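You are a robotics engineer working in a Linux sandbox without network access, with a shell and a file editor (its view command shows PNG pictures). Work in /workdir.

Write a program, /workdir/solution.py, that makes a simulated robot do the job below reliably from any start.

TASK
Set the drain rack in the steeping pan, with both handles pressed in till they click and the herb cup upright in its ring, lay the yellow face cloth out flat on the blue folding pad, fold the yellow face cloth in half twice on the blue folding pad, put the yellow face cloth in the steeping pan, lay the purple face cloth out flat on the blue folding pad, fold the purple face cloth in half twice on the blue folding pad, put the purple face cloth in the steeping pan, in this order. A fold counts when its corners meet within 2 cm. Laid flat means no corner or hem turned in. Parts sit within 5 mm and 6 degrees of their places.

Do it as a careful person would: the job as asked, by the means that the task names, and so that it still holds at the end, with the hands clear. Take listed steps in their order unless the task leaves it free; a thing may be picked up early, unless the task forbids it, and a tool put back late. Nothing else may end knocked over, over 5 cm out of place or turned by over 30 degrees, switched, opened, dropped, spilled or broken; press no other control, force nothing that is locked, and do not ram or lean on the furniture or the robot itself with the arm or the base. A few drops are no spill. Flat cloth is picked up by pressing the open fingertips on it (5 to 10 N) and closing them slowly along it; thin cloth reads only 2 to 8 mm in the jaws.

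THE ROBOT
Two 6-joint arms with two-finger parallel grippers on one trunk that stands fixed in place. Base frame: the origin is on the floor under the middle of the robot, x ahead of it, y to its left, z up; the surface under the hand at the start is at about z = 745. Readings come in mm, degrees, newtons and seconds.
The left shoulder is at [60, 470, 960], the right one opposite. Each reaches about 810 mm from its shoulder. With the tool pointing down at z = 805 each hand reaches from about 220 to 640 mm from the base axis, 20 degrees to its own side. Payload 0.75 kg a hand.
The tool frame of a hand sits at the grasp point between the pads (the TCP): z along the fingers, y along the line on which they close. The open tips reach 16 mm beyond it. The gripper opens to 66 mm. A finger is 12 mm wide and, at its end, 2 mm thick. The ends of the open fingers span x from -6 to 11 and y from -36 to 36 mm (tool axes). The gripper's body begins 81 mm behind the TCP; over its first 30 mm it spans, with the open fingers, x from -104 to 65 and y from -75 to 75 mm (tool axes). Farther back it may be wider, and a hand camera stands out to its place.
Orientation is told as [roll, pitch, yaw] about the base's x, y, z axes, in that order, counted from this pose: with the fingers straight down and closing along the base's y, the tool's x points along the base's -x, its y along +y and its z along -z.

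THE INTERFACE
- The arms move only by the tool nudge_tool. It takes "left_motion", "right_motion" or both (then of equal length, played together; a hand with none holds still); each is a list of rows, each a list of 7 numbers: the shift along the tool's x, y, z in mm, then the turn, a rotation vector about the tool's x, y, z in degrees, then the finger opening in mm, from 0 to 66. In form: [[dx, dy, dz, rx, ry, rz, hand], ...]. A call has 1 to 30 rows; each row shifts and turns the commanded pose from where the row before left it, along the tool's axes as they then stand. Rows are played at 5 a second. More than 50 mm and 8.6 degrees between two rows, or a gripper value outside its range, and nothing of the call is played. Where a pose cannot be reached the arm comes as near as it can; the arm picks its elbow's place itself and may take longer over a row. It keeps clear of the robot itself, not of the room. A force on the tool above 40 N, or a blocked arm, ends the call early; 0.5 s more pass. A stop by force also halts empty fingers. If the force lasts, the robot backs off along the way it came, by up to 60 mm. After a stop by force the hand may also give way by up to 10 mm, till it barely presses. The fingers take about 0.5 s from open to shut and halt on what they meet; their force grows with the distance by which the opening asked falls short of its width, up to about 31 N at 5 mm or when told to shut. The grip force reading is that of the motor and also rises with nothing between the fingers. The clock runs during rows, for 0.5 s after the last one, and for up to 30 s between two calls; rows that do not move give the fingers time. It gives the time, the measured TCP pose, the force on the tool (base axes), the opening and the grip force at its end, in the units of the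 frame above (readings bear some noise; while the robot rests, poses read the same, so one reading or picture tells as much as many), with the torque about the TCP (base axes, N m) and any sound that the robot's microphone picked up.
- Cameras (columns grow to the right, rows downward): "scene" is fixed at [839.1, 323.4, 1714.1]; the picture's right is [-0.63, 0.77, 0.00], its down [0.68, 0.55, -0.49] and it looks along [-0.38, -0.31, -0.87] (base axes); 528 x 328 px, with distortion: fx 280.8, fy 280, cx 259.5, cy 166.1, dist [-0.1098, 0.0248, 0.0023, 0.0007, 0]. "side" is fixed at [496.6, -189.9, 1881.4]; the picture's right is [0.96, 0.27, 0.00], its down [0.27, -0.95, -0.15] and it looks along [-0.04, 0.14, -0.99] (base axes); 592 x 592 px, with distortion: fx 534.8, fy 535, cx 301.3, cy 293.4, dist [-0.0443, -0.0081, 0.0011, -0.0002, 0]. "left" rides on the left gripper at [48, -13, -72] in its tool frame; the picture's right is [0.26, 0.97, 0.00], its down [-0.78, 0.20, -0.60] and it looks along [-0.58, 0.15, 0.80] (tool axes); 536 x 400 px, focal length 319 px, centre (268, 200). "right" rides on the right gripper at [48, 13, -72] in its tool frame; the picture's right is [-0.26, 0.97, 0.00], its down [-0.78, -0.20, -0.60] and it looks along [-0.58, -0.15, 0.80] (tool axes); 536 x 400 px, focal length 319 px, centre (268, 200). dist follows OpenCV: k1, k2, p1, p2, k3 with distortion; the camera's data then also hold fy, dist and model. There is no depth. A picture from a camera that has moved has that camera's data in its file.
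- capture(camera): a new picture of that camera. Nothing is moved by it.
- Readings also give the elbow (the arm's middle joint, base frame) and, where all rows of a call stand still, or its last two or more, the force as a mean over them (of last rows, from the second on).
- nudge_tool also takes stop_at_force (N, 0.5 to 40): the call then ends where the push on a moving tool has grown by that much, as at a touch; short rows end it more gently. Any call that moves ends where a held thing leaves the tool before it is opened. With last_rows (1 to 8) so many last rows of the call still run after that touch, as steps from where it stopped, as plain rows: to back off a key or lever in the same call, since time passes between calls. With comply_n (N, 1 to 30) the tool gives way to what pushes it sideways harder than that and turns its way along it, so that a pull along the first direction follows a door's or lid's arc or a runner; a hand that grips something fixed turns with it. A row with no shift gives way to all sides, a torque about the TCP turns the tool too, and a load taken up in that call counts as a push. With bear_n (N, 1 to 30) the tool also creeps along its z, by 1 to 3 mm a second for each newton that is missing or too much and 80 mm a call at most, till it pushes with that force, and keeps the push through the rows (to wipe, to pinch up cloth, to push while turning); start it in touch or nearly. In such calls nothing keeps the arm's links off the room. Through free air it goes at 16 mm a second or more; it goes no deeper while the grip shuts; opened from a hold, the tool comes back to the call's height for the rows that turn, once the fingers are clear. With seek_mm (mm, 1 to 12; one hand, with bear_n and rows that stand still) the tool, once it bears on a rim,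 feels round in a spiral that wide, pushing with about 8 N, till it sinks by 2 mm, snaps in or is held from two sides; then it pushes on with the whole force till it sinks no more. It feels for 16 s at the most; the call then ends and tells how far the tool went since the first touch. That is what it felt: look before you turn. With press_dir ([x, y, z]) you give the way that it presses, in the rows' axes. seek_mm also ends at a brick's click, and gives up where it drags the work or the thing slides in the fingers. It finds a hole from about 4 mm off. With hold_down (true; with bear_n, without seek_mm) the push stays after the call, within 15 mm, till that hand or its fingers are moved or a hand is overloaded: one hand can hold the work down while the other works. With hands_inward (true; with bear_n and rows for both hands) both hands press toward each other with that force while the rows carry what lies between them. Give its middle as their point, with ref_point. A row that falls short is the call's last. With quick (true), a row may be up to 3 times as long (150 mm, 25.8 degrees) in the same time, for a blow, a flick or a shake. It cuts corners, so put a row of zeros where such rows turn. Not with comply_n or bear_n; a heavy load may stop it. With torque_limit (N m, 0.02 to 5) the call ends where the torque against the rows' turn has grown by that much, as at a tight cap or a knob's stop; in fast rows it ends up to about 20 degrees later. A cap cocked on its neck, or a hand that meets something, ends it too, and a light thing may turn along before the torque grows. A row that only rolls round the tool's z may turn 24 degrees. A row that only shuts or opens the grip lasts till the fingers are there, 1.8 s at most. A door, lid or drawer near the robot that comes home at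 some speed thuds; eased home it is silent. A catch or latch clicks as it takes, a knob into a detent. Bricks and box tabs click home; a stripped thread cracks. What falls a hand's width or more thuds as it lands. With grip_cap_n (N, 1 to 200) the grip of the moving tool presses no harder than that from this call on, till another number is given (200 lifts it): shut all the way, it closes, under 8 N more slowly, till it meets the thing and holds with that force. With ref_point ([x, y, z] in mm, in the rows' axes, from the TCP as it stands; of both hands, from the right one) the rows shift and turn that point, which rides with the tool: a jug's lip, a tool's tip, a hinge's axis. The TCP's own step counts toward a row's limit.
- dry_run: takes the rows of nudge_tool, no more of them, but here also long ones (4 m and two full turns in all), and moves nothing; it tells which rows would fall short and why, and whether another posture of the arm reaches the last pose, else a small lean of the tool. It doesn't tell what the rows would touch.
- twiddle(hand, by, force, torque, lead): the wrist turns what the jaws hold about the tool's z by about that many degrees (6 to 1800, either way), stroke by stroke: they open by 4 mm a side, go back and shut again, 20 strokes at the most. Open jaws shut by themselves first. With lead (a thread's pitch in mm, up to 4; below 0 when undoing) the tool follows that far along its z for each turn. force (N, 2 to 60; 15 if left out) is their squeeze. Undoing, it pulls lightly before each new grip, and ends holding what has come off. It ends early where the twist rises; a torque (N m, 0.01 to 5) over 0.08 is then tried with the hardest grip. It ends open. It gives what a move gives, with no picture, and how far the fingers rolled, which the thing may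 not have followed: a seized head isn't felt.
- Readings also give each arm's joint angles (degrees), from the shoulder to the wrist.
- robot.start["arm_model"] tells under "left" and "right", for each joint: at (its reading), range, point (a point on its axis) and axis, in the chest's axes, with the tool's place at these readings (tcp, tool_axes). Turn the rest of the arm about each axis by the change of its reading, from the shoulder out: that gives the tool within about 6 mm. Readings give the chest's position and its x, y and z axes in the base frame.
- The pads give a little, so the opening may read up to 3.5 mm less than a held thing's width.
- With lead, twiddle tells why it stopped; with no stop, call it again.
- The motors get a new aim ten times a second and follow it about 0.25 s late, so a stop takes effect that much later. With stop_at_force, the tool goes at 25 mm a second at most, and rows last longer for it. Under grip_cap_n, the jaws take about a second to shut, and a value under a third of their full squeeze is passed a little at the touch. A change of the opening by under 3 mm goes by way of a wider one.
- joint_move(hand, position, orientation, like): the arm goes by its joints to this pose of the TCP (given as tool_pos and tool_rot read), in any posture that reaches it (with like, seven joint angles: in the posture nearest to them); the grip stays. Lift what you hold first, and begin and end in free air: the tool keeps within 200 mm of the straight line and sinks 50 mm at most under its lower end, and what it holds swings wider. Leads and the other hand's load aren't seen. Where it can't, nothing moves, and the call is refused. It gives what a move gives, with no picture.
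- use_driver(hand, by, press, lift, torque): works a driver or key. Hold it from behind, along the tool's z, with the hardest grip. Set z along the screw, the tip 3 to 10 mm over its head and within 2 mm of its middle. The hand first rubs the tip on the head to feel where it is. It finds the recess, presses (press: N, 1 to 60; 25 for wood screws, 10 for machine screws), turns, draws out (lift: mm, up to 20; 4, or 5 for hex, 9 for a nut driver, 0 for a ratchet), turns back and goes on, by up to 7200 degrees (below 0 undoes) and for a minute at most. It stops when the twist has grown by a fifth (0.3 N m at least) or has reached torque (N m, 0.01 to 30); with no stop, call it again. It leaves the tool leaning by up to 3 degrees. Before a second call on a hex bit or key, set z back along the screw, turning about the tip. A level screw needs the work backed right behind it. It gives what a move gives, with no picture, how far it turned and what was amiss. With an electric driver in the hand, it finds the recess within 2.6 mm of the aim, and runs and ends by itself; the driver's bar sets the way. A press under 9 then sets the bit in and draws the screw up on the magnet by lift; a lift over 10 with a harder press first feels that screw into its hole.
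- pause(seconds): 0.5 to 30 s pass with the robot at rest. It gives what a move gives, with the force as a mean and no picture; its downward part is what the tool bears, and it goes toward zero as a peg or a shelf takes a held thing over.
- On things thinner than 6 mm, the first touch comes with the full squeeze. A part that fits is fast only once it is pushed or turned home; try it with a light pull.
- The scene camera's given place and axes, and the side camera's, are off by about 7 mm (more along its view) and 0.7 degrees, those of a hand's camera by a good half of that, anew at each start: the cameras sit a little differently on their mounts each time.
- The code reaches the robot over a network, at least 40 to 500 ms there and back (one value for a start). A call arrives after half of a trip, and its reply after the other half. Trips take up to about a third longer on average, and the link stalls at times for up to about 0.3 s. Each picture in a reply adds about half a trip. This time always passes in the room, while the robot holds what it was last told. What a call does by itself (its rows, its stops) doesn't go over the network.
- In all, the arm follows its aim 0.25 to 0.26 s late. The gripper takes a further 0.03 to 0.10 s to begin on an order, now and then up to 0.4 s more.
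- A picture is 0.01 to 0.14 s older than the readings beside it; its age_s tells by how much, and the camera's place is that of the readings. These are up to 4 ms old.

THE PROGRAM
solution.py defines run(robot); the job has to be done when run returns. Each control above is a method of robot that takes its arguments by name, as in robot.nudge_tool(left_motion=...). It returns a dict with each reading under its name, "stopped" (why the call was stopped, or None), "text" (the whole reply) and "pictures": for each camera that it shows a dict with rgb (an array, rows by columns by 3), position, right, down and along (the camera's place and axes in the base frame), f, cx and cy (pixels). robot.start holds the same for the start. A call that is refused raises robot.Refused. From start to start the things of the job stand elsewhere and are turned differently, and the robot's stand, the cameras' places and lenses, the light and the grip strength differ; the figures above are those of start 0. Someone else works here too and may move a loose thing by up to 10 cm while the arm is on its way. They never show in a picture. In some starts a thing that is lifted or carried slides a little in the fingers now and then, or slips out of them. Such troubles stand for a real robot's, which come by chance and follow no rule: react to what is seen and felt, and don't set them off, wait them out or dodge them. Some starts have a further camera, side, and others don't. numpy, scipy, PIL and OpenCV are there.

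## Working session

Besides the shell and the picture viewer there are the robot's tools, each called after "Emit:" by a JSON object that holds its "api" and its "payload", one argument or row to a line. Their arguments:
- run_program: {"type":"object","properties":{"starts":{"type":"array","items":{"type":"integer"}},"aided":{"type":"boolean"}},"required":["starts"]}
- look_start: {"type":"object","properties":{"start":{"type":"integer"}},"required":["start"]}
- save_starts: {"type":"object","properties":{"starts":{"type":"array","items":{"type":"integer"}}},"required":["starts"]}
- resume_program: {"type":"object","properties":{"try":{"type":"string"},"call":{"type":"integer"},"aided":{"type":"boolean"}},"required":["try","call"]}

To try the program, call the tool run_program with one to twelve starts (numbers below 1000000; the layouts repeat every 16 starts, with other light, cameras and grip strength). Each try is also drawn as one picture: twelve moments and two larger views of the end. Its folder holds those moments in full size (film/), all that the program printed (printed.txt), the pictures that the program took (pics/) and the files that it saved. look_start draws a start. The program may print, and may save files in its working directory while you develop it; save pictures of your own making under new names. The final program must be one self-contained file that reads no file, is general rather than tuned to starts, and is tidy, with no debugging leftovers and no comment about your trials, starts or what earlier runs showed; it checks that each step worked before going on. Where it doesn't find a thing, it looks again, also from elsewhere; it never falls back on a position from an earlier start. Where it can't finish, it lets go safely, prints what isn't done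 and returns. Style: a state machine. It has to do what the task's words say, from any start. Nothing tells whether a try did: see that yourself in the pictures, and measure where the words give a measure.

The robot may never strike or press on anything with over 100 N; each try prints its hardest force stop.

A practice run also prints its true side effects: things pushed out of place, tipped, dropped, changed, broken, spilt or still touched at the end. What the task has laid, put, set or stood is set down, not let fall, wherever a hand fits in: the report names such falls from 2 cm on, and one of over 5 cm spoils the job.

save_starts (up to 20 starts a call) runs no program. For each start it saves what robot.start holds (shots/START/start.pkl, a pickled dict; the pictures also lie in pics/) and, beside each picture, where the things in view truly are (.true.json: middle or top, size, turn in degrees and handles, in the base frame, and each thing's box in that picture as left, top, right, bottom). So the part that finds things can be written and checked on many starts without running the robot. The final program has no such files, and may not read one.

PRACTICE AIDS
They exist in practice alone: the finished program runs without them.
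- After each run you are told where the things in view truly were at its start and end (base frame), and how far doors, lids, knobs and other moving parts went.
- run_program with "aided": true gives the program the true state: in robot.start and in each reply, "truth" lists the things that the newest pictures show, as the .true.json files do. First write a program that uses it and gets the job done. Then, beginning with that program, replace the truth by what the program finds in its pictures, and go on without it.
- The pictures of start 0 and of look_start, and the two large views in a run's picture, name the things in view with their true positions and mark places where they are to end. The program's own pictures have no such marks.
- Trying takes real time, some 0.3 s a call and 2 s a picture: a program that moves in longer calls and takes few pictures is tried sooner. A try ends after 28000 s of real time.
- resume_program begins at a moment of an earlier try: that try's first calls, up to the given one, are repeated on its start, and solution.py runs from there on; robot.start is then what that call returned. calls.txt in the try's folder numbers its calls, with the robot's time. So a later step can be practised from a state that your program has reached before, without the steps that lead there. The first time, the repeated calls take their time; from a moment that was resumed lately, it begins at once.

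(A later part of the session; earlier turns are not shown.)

```bash
cd /workdir; wc -l src/*.py; cat src/75_cloth.py
```

```text
   121 src/10_base.py
    54 src/20_kin.py
   237 src/25_body.py
   157 src/30_rack_vision.py
    75 src/35_colour.py
   106 src/40_calib.py
   171 src/45_parts.py
    46 src/50_grasp.py
   331 src/60_assembly.py
   126 src/70_cloth_vision.py
    74 src/72_weave.py
   644 src/75_cloth.py
   210 src/80_job.py
  2352 total


# ---------------------------------------------------------------- pinching and carrying a cloth

LAYER, FLAP = 6.0, 26.0
# Corners are numbered near right, far right, far left, near left; gaps and shifts are told as (away, leftward).
# The inner layer of the second fold comes out too long by SECOND_BEND, so it is set off by half of that beforehand.
HEM_GAPS, END_GAP, STACK_SHIFT = np.array([[4.0, -12.0], [4.0, -9.0]]), vec(4.0, -9.0), vec(5.0, -0.5)
SECOND_BEND, DRAW_SLIP, FOLD_CREEP, SLACK = 21.0, 7.0, 1.0, 14.0
CURLS = {1: vec(3.0, 2.5), 2: vec(3.0, 0.0), 3: vec(1.0, 1.5)}
END_PINCHES = ((66.0, 24.0, 5.0, 0.0), (66.0, 24.0, 7.0, 3.0), (54.0, 32.0, 5.0, 0.0))
STRAIGHT_UP = (np.zeros(3), 0)
CAP, F_ROLL, ST_BESIDE, ST_HIGH, ST_FIRST = 200, 26, 26, 22, 105


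def at_tips(point, R):
    return Pose(point - R @ TIP_MIDDLE, R)


def holding(hand, point, azimuth, lean=10.0):
    """The shut fingertips at a point, leant away from the shoulder by at least so much and as far as reach asks."""
    twist = wrap(azimuth - bearing(point - hand.shoulder))
    lean = min(lean, 0.28 * (norm((point - hand.shoulder)[:2]) - 200))
    steepest = min(38 + 0.4 * max(point[2] - PAD_Z - 10, 0), 68)
    while True:
        pose = at_tips(point, hand.aim(point, lean, 0, twist))
        if hand.stretch(pose) < LONGEST - 20 or lean >= steepest:
            return pose
        lean += 2


def turnover(start, end, rise):
    """Points over which a hem is turned; they end in a shallow glide, which keeps the upper layer taut."""
    span = end - level(start, end[2])
    return [end - span * (1 - share) + UP * rise * height
            for share, height in ((0.08, 0.6), (0.25, 1), (0.45, 1), (0.68, 0.5), (0.85, 0.17), (1, 0))]


def holds(hand):
    return hand.asked < 1 and hand.opening > 0.7


def widest(points):
    """The greatest level distance between two of the points."""
    return max(norm((a - b)[:2]) for a, b in itertools.combinations(points, 2))


def pressing_way(hand, pose):
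    """Where a soft arm has to aim, for each mm of press, to push straight down."""
    return -UP - 0.7 * unit((pose.p - hand.shoulder) * (1, 1, 0))


def easiest_lean(hand, pose_for, leans):
    """The cost and the pose of the lean that strains the arm least."""
    options = []
    for lean in leans:
        pose = pose_for(lean)
        strain = hand.stretch(pose) - LONGEST
        options.append((0.25 * abs(lean - 12) + 0.5 * max(strain + 40, 0) + 20 * max(strain + 4, 0), lean, pose))
    return min(options, key=lambda option: option[0])


class Pinch:
    """A way to take up cloth: the outer fingertip stands at a point, the inner one a span farther in and raised by a roll.

    With an advance, the outer fingertip slides that far in under the hems before the fingers shut."""

    def __init__(self, hand, point, inward, span, roll, press, advance=0.0, leans=range(-20, 39, 4)):
        across = np.cross(inward, UP)
        self.hand, self.inward, self.span, self.press, self.advance = hand, inward, span, press, advance
        self.azimuth = bearing(across * np.sign(across @ (point - hand.shoulder)))
        outer_tip = vec(FINGER_TIP[0], -np.sign(heading(self.azimuth + 90) @ inward) * span / 2, FINGER_TIP[2])

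        def pose_for(lean):
            R = turn(across * roll) @ tilted(self.azimuth, lean)
            return Pose(point - R @ outer_tip, R)

        self.cost, self.lean, self.pose = easiest_lean(hand, pose_for, leans)
        self.spot = self.pose.apply(TIP_MIDDLE)


class CornerPinch(Pinch):
    """A pinch beside a corner, with the outer fingertip so far inside the outline; below zero it stands beyond the hem."""

    def __init__(self, hand, patch, corner, azimuth, span, inside, z):
        over_hem = inside < 0
        across, inward = heading(azimuth), heading(azimuth + 90)
        inward = -inward * np.sign(inward @ corner.outward)
        spots = patch.cells[np.linalg.norm(patch.cells - corner.point, axis=1) < 66 + inside]
        outer, inner = (np.array([patch.depth(spots + side * span / 2 * inward + edge * across) for edge in (-5, 5)]) for side in (-1, 1))
        if over_hem:
            footing = np.minimum(inner.min(0), 10) - np.abs(outer.max(0) - inside)
        else:
            footing = np.minimum(np.minimum(inner, outer).min(0), inside)
        best = np.argmax(2 * footing - np.linalg.norm(spots - corner.point, axis=1))
        super().__init__(hand, level(spots[best], z) - span / 2 * inward, inward, span, 5 * over_hem, 6.0)
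        self.corner, self.over_hem = corner, over_hem
        self.anchor = self.spot if over_hem else self.spot + inward * span / 2
        self.tab = FLAP if over_hem else (self.anchor - corner.point) @ inward


class Laundry:
    """Lays a cloth out, folds it and puts it in the pan."""

    def __init__(self, body, pad, colour, shelf, posts):
        self.body, self.pad, self.colour, self.shelf, self.posts = body, pad, colour, shelf, posts
        self.place, self.patch, self.pictures, self.hung, self.layered = None, None, {}, 0.0, False
        self.hangs, self.misses, self.best, self.idle, self.dice = 0, 0, 0.0, 0, np.random.default_rng(0)
        self.dropped, self.rejects, self.snags = pad.p, 0, 0

    def ground(self, point):
        """The height of what the cloth lies on."""
        if np.all(np.abs(self.shelf.inverse().apply(point)[:2]) < RIM_INNER):
            return self.shelf.p[2]
        return PAD_Z if np.all(np.abs(self.pad.inverse().apply(point)[:2]) < PAD_HALF) else TABLE_Z

    def rough_place(self):
        patch = Patch([self.body.look(name) for name in self.body.fixed[-1:]], self.colour, 765)
        return patch.middle if patch.found else None

    def inspect(self, distance=480.0):
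        """Look from above until the cloth's whole outline has been seen."""
        body, pictures = self.body, []
        if body.adrift:
            body.gather()
        target = self.rough_place() if self.place is None else self.place
        for attempt in range(4):
            if target is None:
                break
            near = [hand for hand in body.hands if norm((target - hand.shoulder)[:2]) < 800]
            ways = {hand: [parked(hand)] for hand in body.hands}
            for hand in near:
                lean = np.clip((norm((target - hand.shoulder)[:2]) - 520) / 7, -28, 14)
                point = level(target, PAD_Z) + vec(0, hand.sign * (480 - distance) / 2, 0)
                ways[hand] = [hand.viewpoint(point, distance - 80 * (len(near) == 1), lean, 0, (0, 25, -25, 0)[attempt])]
            body.travel(ways, speed=220, spin=38, opening=OPEN)
            self.pictures = {hand: body.look(hand) for hand in near}
            pictures += self.pictures.values()
            patch = Patch(pictures, self.colour)
            if attempt == 0 and self.patch is not None:
                self.check_fingers(patch)
            if patch.found and (len(patch.unseen) < 6 or attempt == 3):
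                self.patch, self.place = patch, patch.middle
                return patch
            target = (patch.middle + patch.unseen.mean(0)) / 2 if patch.found else self.rough_place()
        self.place = None
        raise Setback(f"the {self.colour} cloth was not seen")

    def check_fingers(self, patch):
        """Cloth that shows at a fingertip, and moves in the picture when the finger does, has stayed on it."""
        for hand, picture in self.pictures.items():
            before = colour_field(picture, self.colour)
            tips = picture.project(picture.tool.apply(FINGER_TIP * [[1, -1, 1], [1, 1, 1]]))
            beside = (tips[:, None] + circle(np.zeros(3), 16)[:, :2]).reshape(-1, 2)
            lying = (patch.depth(picture.at_height(beside, CLOTH_Z)) > 0) & (len(self.pictures) > 1 and patch.area > 16000)
            if ((sample(before, beside) > 0.3) & ~lying).sum() < 4:
                continue
            self.body.grip([hand], 20, 0.8)
            after = colour_field(self.body.look(hand), self.colour)
            if (before * after < -0.3).sum() > 1200:
                self.snags += 1
                if self.snags > 4:
                    raise Impasse(f"the {self.colour} cloth does not come off a fingertip")
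                self.pull_free(hand)
                raise Setback(f"the {self.colour} cloth stayed on a fingertip")

    def pull_free(self, hand):
        """Trail the cloth over the pad, take it with the other hand close behind this one, and draw this one out of it."""
        body, other, azimuth = self.body, self.body.other(hand), -hand.sign * 90
        start, spot, end = (vec(410, hand.sign * y, PAD_Z + z) for y, z in ((-110, 270), (15, 4), (100, 18)))
        body.travel({hand: [holding(hand, vec(380, hand.sign * 100, PAD_Z + 370), azimuth, 35)], other: [parked(other)]})
        body.go(hand, holding(hand, start, azimuth, 35), holding(hand, end, azimuth, 42), speed=130, opening=24)
        taking = holding(other, spot, -azimuth, 35)
        body.go(other, taking.shifted(vec(0, other.sign * 40, 80)), taking.shifted(UP * 10), speed=120, opening=OPEN, free=False)
        self.bear_down({other: taking}, {other: 6})
        body.grip([other], 0, 2.4)
        body.go(hand, hand.pose.shifted(-150 * hand.pose.R[:, 2]), speed=60, free=False)
        self.let_go({other: STRAIGHT_UP})
        self.place, self.hung = spot, 0.0

    def allows(self, plan):
        return plan.cost < 200 and plan.hand.margin(plan.pose) > 0 and clearance(plan.pose.shifted(UP * 12), plan.span, np.add(self.posts, (0, 0, 12, 0))) > -3

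    def pinches(self, hand, corner, liking):
        """The pinches that a hand can make at a corner, the best first; after misses, of the other kind and turned otherwise."""
        outward, plans = bearing(corner.point - hand.shoulder), []
        if norm((corner.point - hand.shoulder)[:2]) > 740:
            return []
        span, inside = min(44 + 4 * self.misses, 56), 18 if self.layered else (-6, 5)[self.misses % 2]
        for twist in range(-85, 86, 10):
            plan = CornerPinch(hand, self.patch, corner, outward + twist, span, inside, max(self.ground(corner.point), PAD_Z))
            plan.cost += liking(plan.azimuth) + 0.05 * abs(twist) + self.dice.uniform(0, 8 * self.misses)
            plans.append(plan)
        return sorted(filter(self.allows, plans), key=lambda plan: plan.cost)

    def pinch_pair(self, left, right):
        """Pinches at two corners for both hands at once, closing across the line between them; None if there are none."""
        toward = bearing(right.point - left.point)
        plans = [self.pinches(hand, corner, lambda azimuth: 0.5 * abs(wrap(azimuth - wish)))[:8]
                 for hand, corner, wish in zip(self.body.hands, (left, right), (toward, toward + 180))]
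        for pair in sorted(itertools.product(*plans), key=lambda pair: pair[0].cost + pair[1].cost):
            if self.body.gap({plan.hand: plan.pose for plan in pair}) > 20:
                return pair
        return None

    def bear_down(self, aims, presses):
        """Go down until each hand stays behind its aim by its press, in mm."""
        downs = {hand: pressing_way(hand, aim) for hand, aim in aims.items()}
        lacks = presses
        for _ in range(3):
            aims = {hand: aims[hand].shifted(lack * downs[hand]) for hand, lack in lacks.items()}
            if not aims or self.body.travel({hand: [aim] for hand, aim in aims.items()}, speed=40, free=False, ease=False):
                break
            lacks = {hand: presses[hand] - (hand.pose.p[2] - aim.p[2]) for hand, aim in aims.items()}
            lacks = {hand: lack for hand, lack in lacks.items() if lack > 2.5}

    def pinch(self, *plans):
        """Press the open fingertips down, shut them slowly, and lift a little."""
        body = self.body
        high = 16 if self.patch.area < 0.45 * SIDE ** 2 and isinstance(plans[0], CornerPinch) else 6
        ways = {hand: [parked(hand)] * 2 for hand in body.hands}
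        ways.update({plan.hand: [plan.pose.shifted(UP * 70), plan.pose.shifted(UP * (high + 14))] for plan in plans})
        for plan in plans:
            plan.hand.asked = plan.span
        body.travel(ways, speed=200, spin=38)
        body.travel({plan.hand: [plan.pose.shifted(UP * high)] for plan in plans}, speed=60, free=False)
        aims = {}
        for plan in plans:
            off = plan.hand.tips - plan.spot
            top = max(min(self.ground(plan.spot) - PAD_Z, 0), off[2] - high - 3)
            aims[plan.hand] = plan.pose.shifted(UP * top - off * (0.5, 0.5, 0) * (top <= 0))
        for share in (1.0, 0.7, 0.4):
            self.bear_down(aims, {plan.hand: plan.press * share for plan in plans})
            slides = {plan.hand: [plan.hand.goal.shifted(plan.inward * plan.advance)] for plan in plans if plan.advance > 1 and share == 1}
            if slides:
                body.travel(slides, speed=25, free=False, ease=False)
            steps = [*np.linspace(1, 0, round(max(hand.asked for hand in aims) / 5.5) + 2)[1:], 0, 0]
            if not body.play({hand: [(hand.command.shifted(-0.1 * (k + 1) * UP), step * hand.asked) for k, step in enumerate(steps)]
                              for hand in aims}, grip_cap_n=CAP):
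                break
            for hand in aims:
                hand.asked, aims[hand] = hand.opening, hand.pose
        else:
            body.grip(aims, 0, 1.0)
        self.shut_at = {hand: hand.tips for hand in aims}
        body.travel({hand: [hand.pose.shifted(UP * 22)] for hand in aims}, speed=70, free=False, ease=False)
        self.misses = 0 if all(map(holds, aims)) else self.misses + 1
        if self.misses:
            raise Setback("the pinch caught no cloth")
        self.layered = False

    def carry(self, ways, **options):
        """Move with the cloth; a stop that leaves it in the fingers is tried once more."""
        if self.body.travel(ways, **options) and all(map(holds, ways)):
            ahead = min(int(np.argmin([norm(pose.p - hand.pose.p) for pose in way])) for hand, way in ways.items())
            self.body.travel({hand: way[ahead:] for hand, way in ways.items()}, **dict(options, speed=70, spin=20))
        if not all(map(holds, ways)):
            raise Setback("the cloth slipped out of the fingers")

    def let_go(self, exits, width=58.0):
        """Open the hands and rise. An exit tells the level way to leave by, and which finger stays: 1 the rear one, -1 the front one."""
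        steps, widths = {}, np.linspace(0, width, 5)[1:]
        for hand, (way, still) in exits.items():
            closing = hand.pose.R[:, 1] * np.sign(hand.pose.R[:, 1] @ way) * still
            poses = [hand.pose.shifted(closing * max(each - hand.opening, 0) / 2 + UP * 0.2 * step) for step, each in enumerate(widths)]
< truncated lines 281-420 >
... plan = Pinch(hand, level(corner, PAD_Z) + (16 - 0.2 * skew) * along - gap * way, way, span, roll * 44 / span, 5.5)
            plan.cost += 0.6 * skew - 2 * roll
            plans.append(plan)
        best = min(filter(self.allows, plans), key=lambda plan: plan.cost, default=None)
        if best is None:
            raise Setback("the far corners are out of reach")
        return best

    def from_above(self, corners):
        """Pictures taken steeply down on near corners, each given with the ways inward from it."""
        R = tilted(0, -13)
        self.body.travel({hand: [Pose(corner + vec(-35, 18) @ axes + UP * 200 - R @ hand.mount.p, R)]
                          for hand, (corner, axes) in corners.items()}, speed=220, spin=38, opening=OPEN)
        return {hand: self.body.look(hand) for hand in corners}

    def ends(self):
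        """For each end of the first fold: the hand there, its upper and its lower corner, and the ways inward."""
        return (self.body.left, 2, 3, self.axes * [[1], [-1]]), (self.body.right, 1, 0, self.axes)

    def learn_corners(self):
        """Note where the corners of the flat cloth lie, and the pattern beside them."""
        body, flat = self.body, np.array([corner.point for corner in self.patch.quad()])
        leftward = unit(flat[3] + flat[2] - flat[0] - flat[1])
        self.corners, self.axes = flat, np.array([np.cross(leftward, UP), leftward])
        pictures = list(self.pictures.values())
        near = self.from_above({hand: (flat[lower], axes) for hand, _, lower, axes in self.ends()})
        body.travel({hand: [hand.viewpoint(flat[upper] + 30 * (axes[1] - axes[0]), 270, 10)]
                     for hand, upper, _, axes in self.ends()}, speed=220, spin=38)
        pictures += [*near.values(), *map(body.look, body.hands)]
        hems = [np.array([unit(flat[j] - flat[k]) for j in (k ^ 1, 3 - k)]) for k in range(4)]
        self.swatches = {k: Swatch(pictures, self.colour, flat[k], hems[k]) for k in (1, 2, 3)}
        self.beside_fold = Swatch(pictures, self.colour, flat[3], hems[3], ((30, 78), (30, 95)))
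        for hand, _, lower, axes in self.ends():
            seen = outline_corner(near[hand], self.colour, flat[lower], axes)
            if seen is not None and norm(seen - flat[lower]) < 10:
                self.corners[lower] = seen

    def fold_once(self):
        """Lay the far hem a little short of the near one, and toward the right: the second fold takes that up again."""
        self.learn_corners()
        flat, (away, leftward) = self.corners, self.axes
        plans = [self.hem_pinch(hand, flat[upper], axes[1], -away) for hand, upper, _, axes in self.ends()]
        self.pinch(*plans)
        ways, aside = {}, (flat[0] + flat[3] - flat[1] - flat[2]) @ leftward / 2 + HEM_GAPS[:, 1].mean()
        for plan, (hand, _, lower, axes) in zip(plans, self.ends()):
            shut, flap = self.shut_at[hand], (24 if hand.opening < 3.2 else 34) + 3 * hand.sign
            end = shut + away * ((flat[lower] - shut) @ away + flap) + leftward * (aside + hand.sign)
            points = turnover(shut, level(end, PAD_Z + 21), 60)
            azimuths = bearing(axes[1]) + wrap(plan.azimuth - bearing(axes[1])) * vec(1, 0.6, 0.2, 0, 0, 0)
            ways[hand] = [holding(hand, point, azimuth, 20) for point, azimuth in zip(points, azimuths)]
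        self.set_down(ways, {hand: STRAIGHT_UP for hand in ways})
        self.place = (flat[0] + flat[3]) / 2 + away * SIDE / 4

    def stroke(self, strokes):
        """Slide the upper layer under lightly pressed fingertips. A stroke names the upper and the lower corner, the ways inward, and a shift."""
        body, poses, press = self.body, {}, 3.0
        for hand, (upper, lower, axes, _) in strokes.items():
            overhang = np.maximum(axes @ (self.corners[lower] - self.corners[upper]), 0)
            point = level(self.corners[upper] + (overhang + 30) @ axes, PAD_Z + 2 * LAYER)
            poses[hand] = holding(hand, point, bearing(point - hand.shoulder), 0)
        body.travel({hand: [pose.shifted(UP * rise) for rise in (70, 14)] for hand, pose in poses.items()}, speed=190, spin=38, opening=18)
        self.bear_down(poses, dict.fromkeys(poses, press))
        ends = {hand: hand.pose.shifted(shift + 2 * unit(shift)) for hand, (*_, shift) in strokes.items()}
        aims = {hand: end.shifted(press * pressing_way(hand, end)) for hand, end in ends.items()}
        for _ in range(3):
            if not aims or body.travel({hand: [aim] for hand, aim in aims.items()}, speed=30, free=False, ease=False):
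                break
            lacks = {hand: level(ends[hand].p - hand.pose.p, 0) for hand in aims}
            aims = {hand: aims[hand].shifted(lack) for hand, lack in lacks.items() if norm(lack) > 2.5}
        body.travel({hand: [hand.pose.shifted(UP * rise) for rise in (12, 60)] for hand in poses}, speed=80, free=False, ease=False)

    def place_upper(self, upper, pictures, axes):
        """Move an upper corner to where its pattern shows, less the curl that a pinch leaves; False if it does not show."""
        found = self.swatches[upper].find(pictures, self.corners[upper], axes)
        if found is not None:
            self.corners[upper] = found + CURLS[upper] @ axes
        return found is not None

    def place_lower(self, lower, upper, pictures, axes):
        """Move a lower corner to where it shows best in front of the upper one, or else to under that one."""
        corners, sights = self.corners, [(6.0, None)]
        for picture in pictures:
            seen = lower_corner(picture, self.colour, corners[lower], axes)
            if seen is not None:
                sights.append((axes[0] @ (picture.at_height(picture.project(corners[upper]), seen[2]) - seen), seen))
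        seen = max(sights, key=lambda sight: sight[0])[1]
        corners[lower] = corners[lower] + axes[0] * max(axes[0] @ (corners[upper] - corners[lower]) - 2, 0) if seen is None else seen

    def first_gaps(self):
        """How far the left and the right upper corner lie off the lower ones; None if one of them does not show."""
        corners = self.corners
        for (_, upper, lower, axes), gap in zip(self.ends(), HEM_GAPS):
            corners[upper] = level(corners[lower] + gap @ self.axes, CLOTH_Z + 12)
            self.place_upper(upper, self.pictures.values(), axes)
        above = self.from_above({hand: (corners[upper], axes) for hand, upper, _, axes in self.ends()})
        for hand, upper, lower, axes in self.ends():
            pictures = [above[hand], self.pictures.get(hand, above[hand])]
            if not (self.place_upper(upper, pictures[:1], axes) or self.place_upper(upper, pictures[1:], axes)):
                return None
            self.place_lower(lower, upper, pictures, axes)
        return np.array([self.axes @ (corners[upper] - corners[lower]) for _, upper, lower, _ in self.ends()])

    def even_hem(self, errors):
        """Stroke the upper corners of the first fold back by their errors."""
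        self.stroke({hand: (*end, -error @ self.axes) for (hand, *end), error in zip(self.ends(), errors)})

    def edge_point(self, point, inward):
        """Where a line through a point first meets the outline, on its way inward."""
        offsets = self.patch.rim - point
        beside = (np.abs(offsets @ np.cross(inward, UP)) < 8) & (np.abs(offsets @ inward) < 40)
        return level(point + inward * (offsets[beside] @ inward).min(initial=20), PAD_Z)

    def take_end(self):
        """Pinch both layers in the middle of the strip's left end."""
        hand, inward = self.body.left, -self.axes[1]
        point = self.edge_point(self.corners[3] + 0.23 * SIDE * self.axes[0], inward)
        plan = Pinch(hand, point - 4 * inward, inward, *END_PINCHES[self.rejects % len(END_PINCHES)], leans=[3])
        self.rejects += 1
        self.pinch(plan)
        if not 3.0 < hand.opening < 7.8:
            raise Setback("the pinch did not catch just the two layers")
        self.rejects = 0
        return plan

    def watch_end(self):
        """Bring the right camera to the strip's right end, and place the two corners there; tells how the upper one is off, if it shows."""
        hand, corners, before = self.body.right, self.corners, self.corners[1].copy()
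        self.body.go(hand, hand.viewpoint(before + (5, 35) @ self.axes, 310, -3), speed=220, spin=38, opening=OPEN)
        pictures = [self.body.look(hand)]
        if not self.place_upper(1, pictures, self.axes):
            return np.zeros(2)
        corners[0] += corners[1] - before
        self.place_lower(0, 1, pictures, self.axes)
        return self.axes @ (corners[1] - corners[0]) - END_GAP

    def even_end(self):
        """Drawing the strip pulls its upper layer along; stroke that back while the left hand gives slack."""
        for _ in range(2):
            error = self.watch_end()
            if np.all(np.abs(error) < (4, 3)):
                return
            self.stroke({self.body.right: (1, 0, self.axes, -error @ self.axes)})
            self.corners[1] -= 0.8 * error @ self.axes
        self.watch_end()

    def fold_twice(self):
        """Draw the strip to where the left hand reaches all of it, and lay its left end on the right one."""
        hand, plan, corners, (away, leftward) = self.body.left, self.take_end(), self.corners, self.axes
        draw = leftward * np.clip(-80 - corners[1][1], 22, 135)
        drawn, flap = self.shut_at[hand] + draw, 18 if hand.opening < 5.6 else 42
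        start = drawn - SLACK * leftward
        for point, rise in ((drawn, 24), (start, 20)):
            self.carry({hand: [at_tips(point + UP * rise, plan.pose.R)]}, speed=70, free=False)
        corners += draw
        corners[0] -= DRAW_SLIP * leftward
        self.even_end()
        corners[1] -= FOLD_CREEP * leftward
        inner = vec(away @ (corners[2] - corners[3]), leftward @ (corners[0] - corners[1]) - SECOND_BEND)
        aim = level(corners[:2].mean(0) + (STACK_SHIFT - inner / 2) @ self.axes, CLOTH_Z + 3 * LAYER + 2)
        short = 16.0
        end = level(aim + away * (away @ (start - corners[3]) - 2) + leftward * (flap + short), PAD_Z + 32)
        R = turn(away * -F_ROLL) @ tilted(bearing(away), plan.lean)
        self.carry({hand: [at_tips(point, R) for point in turnover(start, end, 55)]}, speed=90, free=False)
        corners[3] = aim + leftward * self.guide(aim, short, end, R)
        corners[2] = corners[3] + inner @ self.axes
        self.body.go(self.body.right, parked(self.body.right), speed=220, spin=38)
        self.let_go({hand: (-leftward, 1)})
        self.place = corners[1] + (away + leftward) * SIDE / 4

    def guide(self, aim, short, point, R):
        """Draw the held end on until the pattern beside the fold says that its corner will fall on the aim; tells what it lacks."""
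        hand, leftward = self.body.left, self.axes[1]
        for look in range(5):
            seen = self.beside_fold.find([self.body.look(self.body.right)], level(aim + short * leftward, PAD_Z + 24), self.axes)
            short = short if seen is None else leftward @ (seen - aim)
            if -5 < short < 2 or look == 4:
                break
            step, before = np.clip(0.9 * short, -15, 25), hand.tips
            point = point + leftward * (leftward @ (before - point) - step)
            self.carry({hand: [at_tips(point, R)]}, speed=40, free=False)
            short -= leftward @ (before - hand.tips)
        return short

    def second_gap(self):
        """The greatest distance between the four corners. The hidden ones lie as the fold left them, and fill the outline."""
        hand, corners, axes, before = self.body.right, self.corners, self.axes, self.corners[3].copy()
        if self.breadth(self.patch) > SIDE / 2 + 30:
            return math.inf
        self.place_upper(3, self.pictures.values(), axes)
        picture = self.from_above({hand: (corners[3], axes)})[hand]
        if not self.place_upper(3, [picture], axes):
            return math.inf
        corners[2] += corners[3] - before
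        outline = outline_corner(picture, self.colour, corners[3] - UP * LAYER, axes, [np.arange(16, 35, 3)] * 2)
        if outline is None:
            return math.inf
        for axis in axes:
            inside = (corners - outline) @ axis
            shifts = np.maximum(-inside[1:3], 0)
            shifts[inside[1:3].argmin()] -= max(inside.min() - 2, 0)
            corners[1:3] += shifts[:, None] * axis
        return widest(corners)

    @staticmethod
    def breadth(patch):
        return max(cv2.minAreaRect(patch.rim[:, :2].astype(np.float32))[1])

    # ---- putting it in the pan

    def scoop(self):
        """Slide a finger under all four near hems beside the corners, and lift them."""
        hand, (inward, leftward) = self.body.right, self.axes
        innermost = max(self.corners[0], self.corners[3], key=lambda corner: corner @ leftward)
        point = self.edge_point(innermost + ST_BESIDE * leftward, inward)
        advance = np.clip((self.corners[0] - point) @ inward + 3, 0, 14)
        plan = Pinch(hand, point - 5 * inward, inward, OPEN, 20.0, 3.5, advance)
        self.pinch(plan)
        self.carry({hand: [at_tips(self.shut_at[hand] + 12 * inward + UP * 60, plan.pose.R)]}, speed=70)
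        return plan

    def stow(self):
        """Take the folded cloth by its hems and lay it on the rack."""
        hand, plan = self.body.right, self.scoop()
        shut, inward, middle = self.shut_at[hand], plan.inward, np.mean([corner.point for corner in self.patch.quad()], 0)
        swing = turn(UP * wrap(wrap(bearing(self.shelf.R[:, 1]), 180) - plan.azimuth))
        floor, way = self.shelf.p, swing @ inward
        last = floor + swing @ level(shut - middle, 0) + way * 8 + UP * ST_HIGH
        drop, high = SIDE / 2 - 15, PAD_Z + SIDE / 2 + 110
        first, R = level(last + way * ST_FIRST, floor[2]), plan.pose.R
        self.carry({hand: [at_tips(level(shut + inward * 25, PAD_Z + drop), R), at_tips(level(shut + inward * 35, high), R),
                           at_tips(level(first, high), swing @ R), at_tips(first + UP * (drop + 15), swing @ R)]}, speed=110)
        self.carry({hand: [at_tips(point, swing @ R) for point in (level(last + way * 45, floor[2] + 0.6 * drop), last)]}, speed=70, free=False)
        self.let_go({hand: (-8 * way, 0.4)}, 62)
        self.corners = (self.corners - level(shut, PAD_Z)) @ swing.T + level(last, floor[2])
        self.place, self.axes = floor, self.axes @ swing.T

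    def lies_in_pan(self):
        """True if the cloth lies on the rack, and no corner of it stands out."""
        patch = Patch(self.pictures.values(), self.colour, self.shelf.p[2] + 2 * LAYER)
        return patch.found and self.breadth(patch) < SIDE / 2 + 30 and np.all(np.abs(self.shelf.inverse().apply(patch.rim)[:, :2]) < RIM_INNER + 4)
```

```bash
cd /workdir; cat src/80_job.py; cat exp/ch.py; cat exp/c14.py
```

```text
# ---------------------------------------------------------------- the job

class State(enum.Enum):
    """The name of the method that does a step, and how often it may be taken for the rack or for one cloth."""

    CALIBRATE = "calibrate", 4
    SURVEY = "survey", 12
    FIT_HANDLE = "fit_handle", 9
    SET_RACK = "set_rack", 6
    FIT_CUP = "fit_cup", 8
    FIND_PAD = "find_pad", 5
    LAY_OUT = "lay_out", 90
    FOLD_ONCE = "fold_once", 12
    EVEN_HEM = "even_hem", 50
    FOLD_TWICE = "fold_twice", 14
    CHECK_FOLD = "check_fold", 22
    STOW = "stow", 8
    CHECK_CLOTH = "check_cloth", 12
    CHECK_RACK = "check_rack", 2
    DONE = "done", 0


ASSEMBLING = (State.SURVEY, State.FIT_HANDLE, State.SET_RACK, State.FIT_CUP)
AFTER_SETBACK = {State.FOLD_ONCE: State.LAY_OUT, State.FOLD_TWICE: State.EVEN_HEM, State.STOW: State.CHECK_FOLD}
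ELSEWHERE = (vec(0, 0), vec(30, 45), vec(-25, -45), vec(50, -20))


class Job:
    """The state machine: each step checks the one before it, and names the next."""

    def __init__(self, robot):
        self.body, self.refused = Body(robot), robot.Refused
        self.assembly, self.laundry, self.pad = None, None, None
        self.colours, self.visits, self.strokes = ["yellow", "purple"], collections.Counter(), 0

    def run(self):
        state = State.CALIBRATE
        while self.visits[state] < state.value[1]:
            self.visits[state] += 1
            try:
                state = self.step(state)
            except self.refused as refusal:
                print(f"{state.name}: {refusal}")
        self.body.gather()
        for item in self.undone():
            print("Not done:", item)

    def step(self, state):
        try:
            return getattr(self, state.value[0])()
        except Setback as setback:
            print(f"{state.name}: {setback}")
            return self.recover(state)
        except Impasse as impasse:
            print(f"{state.name}: {impasse}")
            return State.DONE

    def recover(self, state):
        if state in ASSEMBLING:
            self.assembly.let_go()
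            return State.SURVEY
        if self.laundry is not None:
            self.laundry.recover()
        return AFTER_SETBACK.get(state, state)

    def undone(self):
        assembly = self.assembly
        parts = (("pressing in both handles", assembly and all(assembly.seated)), ("setting the rack in the pan", assembly and assembly.in_pan),
                 ("standing the herb cup in its ring", assembly and assembly.cup_in))
        return [name for name, done in parts if not done] + [f"folding the {colour} cloth and putting it in the pan" for colour in self.colours]

    def elsewhere(self, state):
        return level(ELSEWHERE[(self.visits[state] - 1) % len(ELSEWHERE)], 0)

    def pad_place(self):
        """The pad's middle as a fixed camera shows it, or else as the hands' cameras do."""
        for source in (*self.body.fixed, *self.body.hands):
            place = rough_pad(self.body.look(source))
            if place is not None:
                return place
        raise Setback("the folding pad was not seen")

    # ---- the rack

    def calibrate(self):
        """Learn where the hands truly are, from views of the rack's holes."""
        body, sights = self.body, []
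        for hand in body.hands:
            body.reset(hand, parked(hand))
        rack = Pose(self.pad_place() + 2 * self.elsewhere(State.CALIBRATE), np.eye(3))
        for hand in (body.right, body.left):
            seen, rack = gather_sights(body, hand, rack)
            body.go(hand, parked(hand), speed=200, spin=36)
            if len(seen) < 4:
                raise Setback("the rack was not seen from enough sides")
            sights += seen
        if not calibrate(body.hands, sights):
            raise Setback("the views of the rack do not agree")
        self.assembly = Assembly(body, sights[-1][1].pose @ sights[-1][2])
        for _, picture, _ in sights:
            self.assembly.see_rack(picture)
        return State.SURVEY

    def next_part(self):
        assembly = self.assembly
        if any(assembly.seated) and not assembly.in_pan:
            return State.SET_RACK
        if not all(assembly.seated):
            return State.FIT_HANDLE
        return State.FIND_PAD if assembly.cup_in else State.FIT_CUP

    def survey(self):
        self.assembly.survey(self.elsewhere(State.SURVEY)[:2])
        return self.next_part()

    def fit_handle(self):
        self.assembly.fit_handle()
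        return self.next_part()

    def set_rack(self):
        self.assembly.set_rack()
        return self.next_part()

    def fit_cup(self):
        self.assembly.fit_cup()
        return self.next_part()

    # ---- the cloths

    def find_pad(self):
        body = self.body
        body.gather()
        place = self.pad_place() + self.elsewhere(State.FIND_PAD)
        body.travel({hand: [hand.viewpoint(place, 520, 12)] for hand in body.hands}, speed=220, spin=38, opening=OPEN)
        self.pad = find_pad([body.look(hand) for hand in body.hands])
        if self.pad is None:
            raise Setback("the pad's outline did not show whole")
        return self.next_cloth()

    def next_cloth(self):
        if not self.colours:
            return State.CHECK_RACK
        rack, below = self.assembly.rack, 0 if self.laundry is None else 4 * LAYER
        shelf = Pose(level(rack.p, PAD_Z + PLATE_Z + below), rack.R)
        self.laundry = Laundry(self.body, self.pad, self.colours[0], shelf, self.assembly.posts())
        self.visits.clear()
        return State.LAY_OUT

    def start_over(self, why):
        print(f"The {self.laundry.colour} cloth is opened again: {why}")
        self.laundry.start_over()
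        return State.LAY_OUT

    def lay_out(self):
        self.laundry.inspect()
        if self.laundry.laid_out():
            return State.FOLD_ONCE
        self.laundry.work_open()
        return State.LAY_OUT

    def fold_once(self):
        self.laundry.fold_once()
        self.strokes = 0
        return State.EVEN_HEM

    def even_hem(self):
        self.laundry.inspect(350)
        gaps = self.laundry.first_gaps()
        if gaps is None or np.abs(gaps).max() > 45:
            return self.start_over("the first fold failed")
        errors = gaps - HEM_GAPS
        if np.all(np.abs(errors) < np.minimum(vec(4, 5) + self.strokes, 8)) and np.linalg.norm(gaps, axis=1).max() < 17.5:
            return State.FOLD_TWICE
        if self.strokes == 6:
            return self.start_over("the corners of the first fold do not meet")
        self.strokes += 1
        self.laundry.even_hem(errors)
        return State.EVEN_HEM

    def fold_twice(self):
        self.laundry.fold_twice()
        return State.CHECK_FOLD

    def check_fold(self):
        self.laundry.inspect(350)
        if self.laundry.second_gap() > min(16.7 + 0.3 * self.visits[State.FOLD_TWICE], 19):
            return self.start_over("the corners of the second fold do not meet")
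        return State.STOW

    def stow(self):
        self.laundry.stow()
        return State.CHECK_CLOTH

    def check_cloth(self):
        self.laundry.inspect(400)
        if not self.laundry.lies_in_pan():
            return self.start_over("it does not lie folded in the pan")
        self.colours.pop(0)
        return self.next_cloth()

    def check_rack(self):
        self.body.gather()
        self.assembly.check()
        return State.DONE


def run(robot):
    Job(robot).run()
import traceback
K={'yellow':0,'purple':1}
REC=[{}]
def rec(**k):
    REC[-1].update(k); pickle.dump(REC,open('rec.pkl','wb'))
def truth(W,tag,cam=None):
    b=W.body
    if cam: b.look(cam,tag)
    c=tsay(b,K[W.colour],None,tag); rec(**{tag:c,tag+'_n':b.robot.n}); return c
traced(Laundry,'hang','spread','fold_once','fold_twice','stow','recover','pull_free','stroke')
traced(Assembly,'survey','fit_handle','set_rack','fit_cup')
_ih=Part.in_hand
def _ih2(self,P,held):
    r=_ih(self,P,held)
    if r is not held: d=held.inverse()@r; say('   slid',d.p,rotvec(d.R))
    return r
Part.in_hand=_ih2
_lr=locate_rack
def locate_rack(picture,height,expected=None,trust=5.0):
    r=_lr(picture,height,expected,trust)
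    if r is not None and expected is not None and racks_apart(r,expected).max()>6: say('   rack off',picture.n,racks_apart(r,expected),trust)
    return r
_pinch=Laundry.pinch
def pinch2(self,*plans):
    b=self.body; self.pressed={p.hand:(np.zeros(3),np.zeros(3)) for p in plans}; self.shut_at={p.hand:p.spot for p in plans}
    try: _pinch(self,*plans)
    finally:
        for p in plans:
            h=p.hand
            if h in self.pressed:
                say('  P',h.side[0],*(('corner',p.corner.point[:2].astype(int),int(p.corner.angle),'neat',int(10*p.corner.neatness),'hem',int(p.over_hem),'rel',int(wrap(p.azimuth+90-bearing(p.corner.outward),180)),'tab',int(p.tab)) if isinstance(p,CornerPinch) else ('scoop','skew',getattr(p,'skew',0),'roll',getattr(p,'roll',0))),'spot',p.spot[:2],'az',int(p.azimuth),'span',int(p.span),'lean',p.lean,'shut',self.shut_at[h]-p.spot,'jaw',h.opening)
                if b.tag in('fold_once','fold_twice','stow'): rec(**{b.tag+'_P'+h.side[0]:dict(adv=p.advance,skew=getattr(p,'skew',0),roll=getattr(p,'roll',0),shut=self.shut_at[h],spot=p.spot,jaw=h.opening,F=self.pressed[h][1],off=self.pressed[h][0])})
        if b.tag=='stow': truth(self,b.tag+'_pinched',plans[0].hand)
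Laundry.pinch=pinch2
_lg=Laundry.let_go
def lg2(self,hands,*a):
    b=self.body
    if b.tag in('fold_once','fold_twice','stow','spread'):
        for h in hands:
            tilt=int(np.degrees(np.arccos(-h.pose.R[2,2])))
            say('  E',h.side[0],h.tips,'err',h.pose.p-h.goal.p,'F',h.force.round(),'way',int(norm(hands[h][0])),'tilt',tilt,h.opening)
            if b.tag!='spread': rec(**{b.tag+'_E'+h.side[0]:dict(tips=h.tips,err=h.pose.p-h.goal.p,tilt=tilt,jaw=h.opening)})
        if b.tag in('stow','fold_twice'): truth(self,b.tag+'_held',h)
    _lg(self,hands,*a)
Laundry.let_go=lg2
_find=Swatch.find
def find2(self,P,g,ax):
    r=_find(self,P,g,ax); say('  SW',round(self.score,2),r) if self.score<.4 else 0; REC[-1].setdefault('sw',[]).append((self.score,r,g))
    return r
Swatch.find=find2
CUR=[None]
_insp=Laundry.inspect
def insp2(W,*a):
    CUR[0]=W; b=W.body; p=_insp(W,*a); q=p.quad()
    say(f'I [{b.robot.n}]',b.tag or '-','area',int(100*p.area/SIDE**2),'flat',p.lies_flat(),'unseen',len(p.unseen),q and [c.point[:2].astype(int).tolist() for c in q],q and [int(10*c.neatness) for c in q]); tsay(b,K[W.colour])
    t=tcloth(b,K[W.colour]); W.true=t and np.array(t['own_corners'])
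    REC[-1].setdefault('looks',[]).append(dict(state=b.state,n=[x.n for x in W.pictures.values()],true=W.true,quad=q and np.array([c.point for c in q]),area=p.area/SIDE**2,t=t)); rec()
    return p
Laundry.inspect=insp2
_step=Job.step
def step2(J,state):
    b=J.body; b.state=b.tag=state.name
    if state is State.FOLD_ONCE:
        W=J.laundry; last=REC[-1]['looks'][-1]; c=W.true
        if c is not None:
            far=np.argsort(-c[:,0])[:2]; near=np.argsort(c[:,0])[:2]
            W.ix=[near[np.argmin(c[near,1])],far[np.argmin(c[far,1])],far[np.argmax(c[far,1])],near[np.argmax(c[near,1])]]
            W.off=np.append(np.median((c[W.ix]-last['quad'])[:,:2],0),0)
        REC.append(dict(colour=W.colour,start=start_no(),pad=W.pad.p,ix=getattr(W,'ix',None),off=getattr(W,'off',None),looks=[last],moves=J.visits[State.LAY_OUT],shelf=W.shelf.p,v=variant(W))); say('== cloth',W.colour,REC[-1]['v'])
    if state is State.FIND_PAD: brief(b); say('ASSEMBLED',b.robot.n)
    if state in(State.STOW,State.CHECK_CLOTH): rec(**{'other_'+state.name:np.array((tcloth(b,1-K[J.laundry.colour],b.fixed[-1]) or {}).get('own_corners',0))})
    if time.time()-b.robot.t0>LIMIT: say('TIME UP'); return State.DONE
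    try: r=_step(J,state)
    except Exception: say(traceback.format_exc()[-600:]); r=J.recover(state)
    if r is not state: say('STATE',r.name,b.robot.n)
    return r
Job.step=step2
LIMIT=2400
def variant(W): return {}
def print(*a): say('PRINT',*a)
def run(robot):
    J=Job(Spy(robot)); J.run(); J.body.look(J.body.fixed[-1],'end'); brief(J.body); say('END',J.body.robot.last['clock'])
SN=start_no() if 'start' in os.getcwd() else 0
DICE=np.random.default_rng(SN)
pick=lambda c:c[DICE.integers(len(c))]
def variant(W):
    v=dict(ST_BESIDE=pick((23,33)),ST_HIGH=pick((22,29)),ST_FIRST=pick((105,130)),END_GAP=vec(4,pick((-8,-12))),SLACK=pick((10,18)))
    globals().update(v); v['cap']=200; return v
def tc(W):
    t=tcloth(W.body,K[W.colour])
    return None if t is None or getattr(W,'ix',None) is None else np.array(t['own_corners'])[W.ix]-W.off
def note(W,kind,**k):
    c=tc(W); REC[-1].setdefault('ev',[]).append(dict(kind=kind,n=W.body.robot.n,true=c,est=W.corners.copy(),axes=W.axes,**k)); rec()
    if c is not None: say('  N',kind,'err',(W.corners-c)[:,:2].round().astype(int),'true',(c-c[0])[1:,:2].round().astype(int),'wide',int(widest(c)),int(widest(W.corners)))
def after(name,f):
    g=getattr(Laundry,name)
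    def h(W,*a):
        r=g(W,*a); f(W,r,*a); return r
    setattr(Laundry,name,h)
after('learn_corners',lambda W,r:note(W,'flat'))
after('first_gaps',lambda W,r:note(W,'hem',r=r))
_sg=Laundry.second_gap
def sg2(W):
    before=W.corners.copy(); r=_sg(W); note(W,'stack',r=r,before=before,breadth=W.breadth(W.patch)); return r
Laundry.second_gap=sg2
after('watch_end',lambda W,r:note(W,'mid',r=r))
_guide=Laundry.guide
def guide2(W,aim,short,point,R):
    f=W.beside_fold.find
    def find(*a):
        r=f(*a); note(W,'held',found=r,aim=aim,tips=W.body.left.tips,score=W.beside_fold.score); say('  G',r if r is None else r-aim,round(W.beside_fold.score,2)); return r
    W.beside_fold.find=find
    try: return _guide(W,aim,short,point,R)
    finally: W.beside_fold.find=f
Laundry.guide=guide2
after('stroke',lambda W,r,S:(REC[-1].setdefault('ev',[]).append(dict(kind='stroke',**{h.side[0]:dict(want=S[h][3]) for h in S})),rec()))
def scooped(W,plan):
    h=W.body.right; W.body.look(h,'lifted'); note(W,'scoop',shut=W.shut_at[h],jaw=h.opening,adv=plan.advance,spot=plan.spot,inward=plan.inward,v=(ST_BESIDE,ST_HIGH,ST_FIRST),tips=h.tips)
after('scoop',scooped)
def panned(W,r):
    note(W,'pan0',ok=r); say('  PAN',r)
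    W.from_above({W.body.right:(W.corners[3],W.axes)}); note(W,'pan1')
after('lies_in_pan',panned)
LIMIT=3000
```

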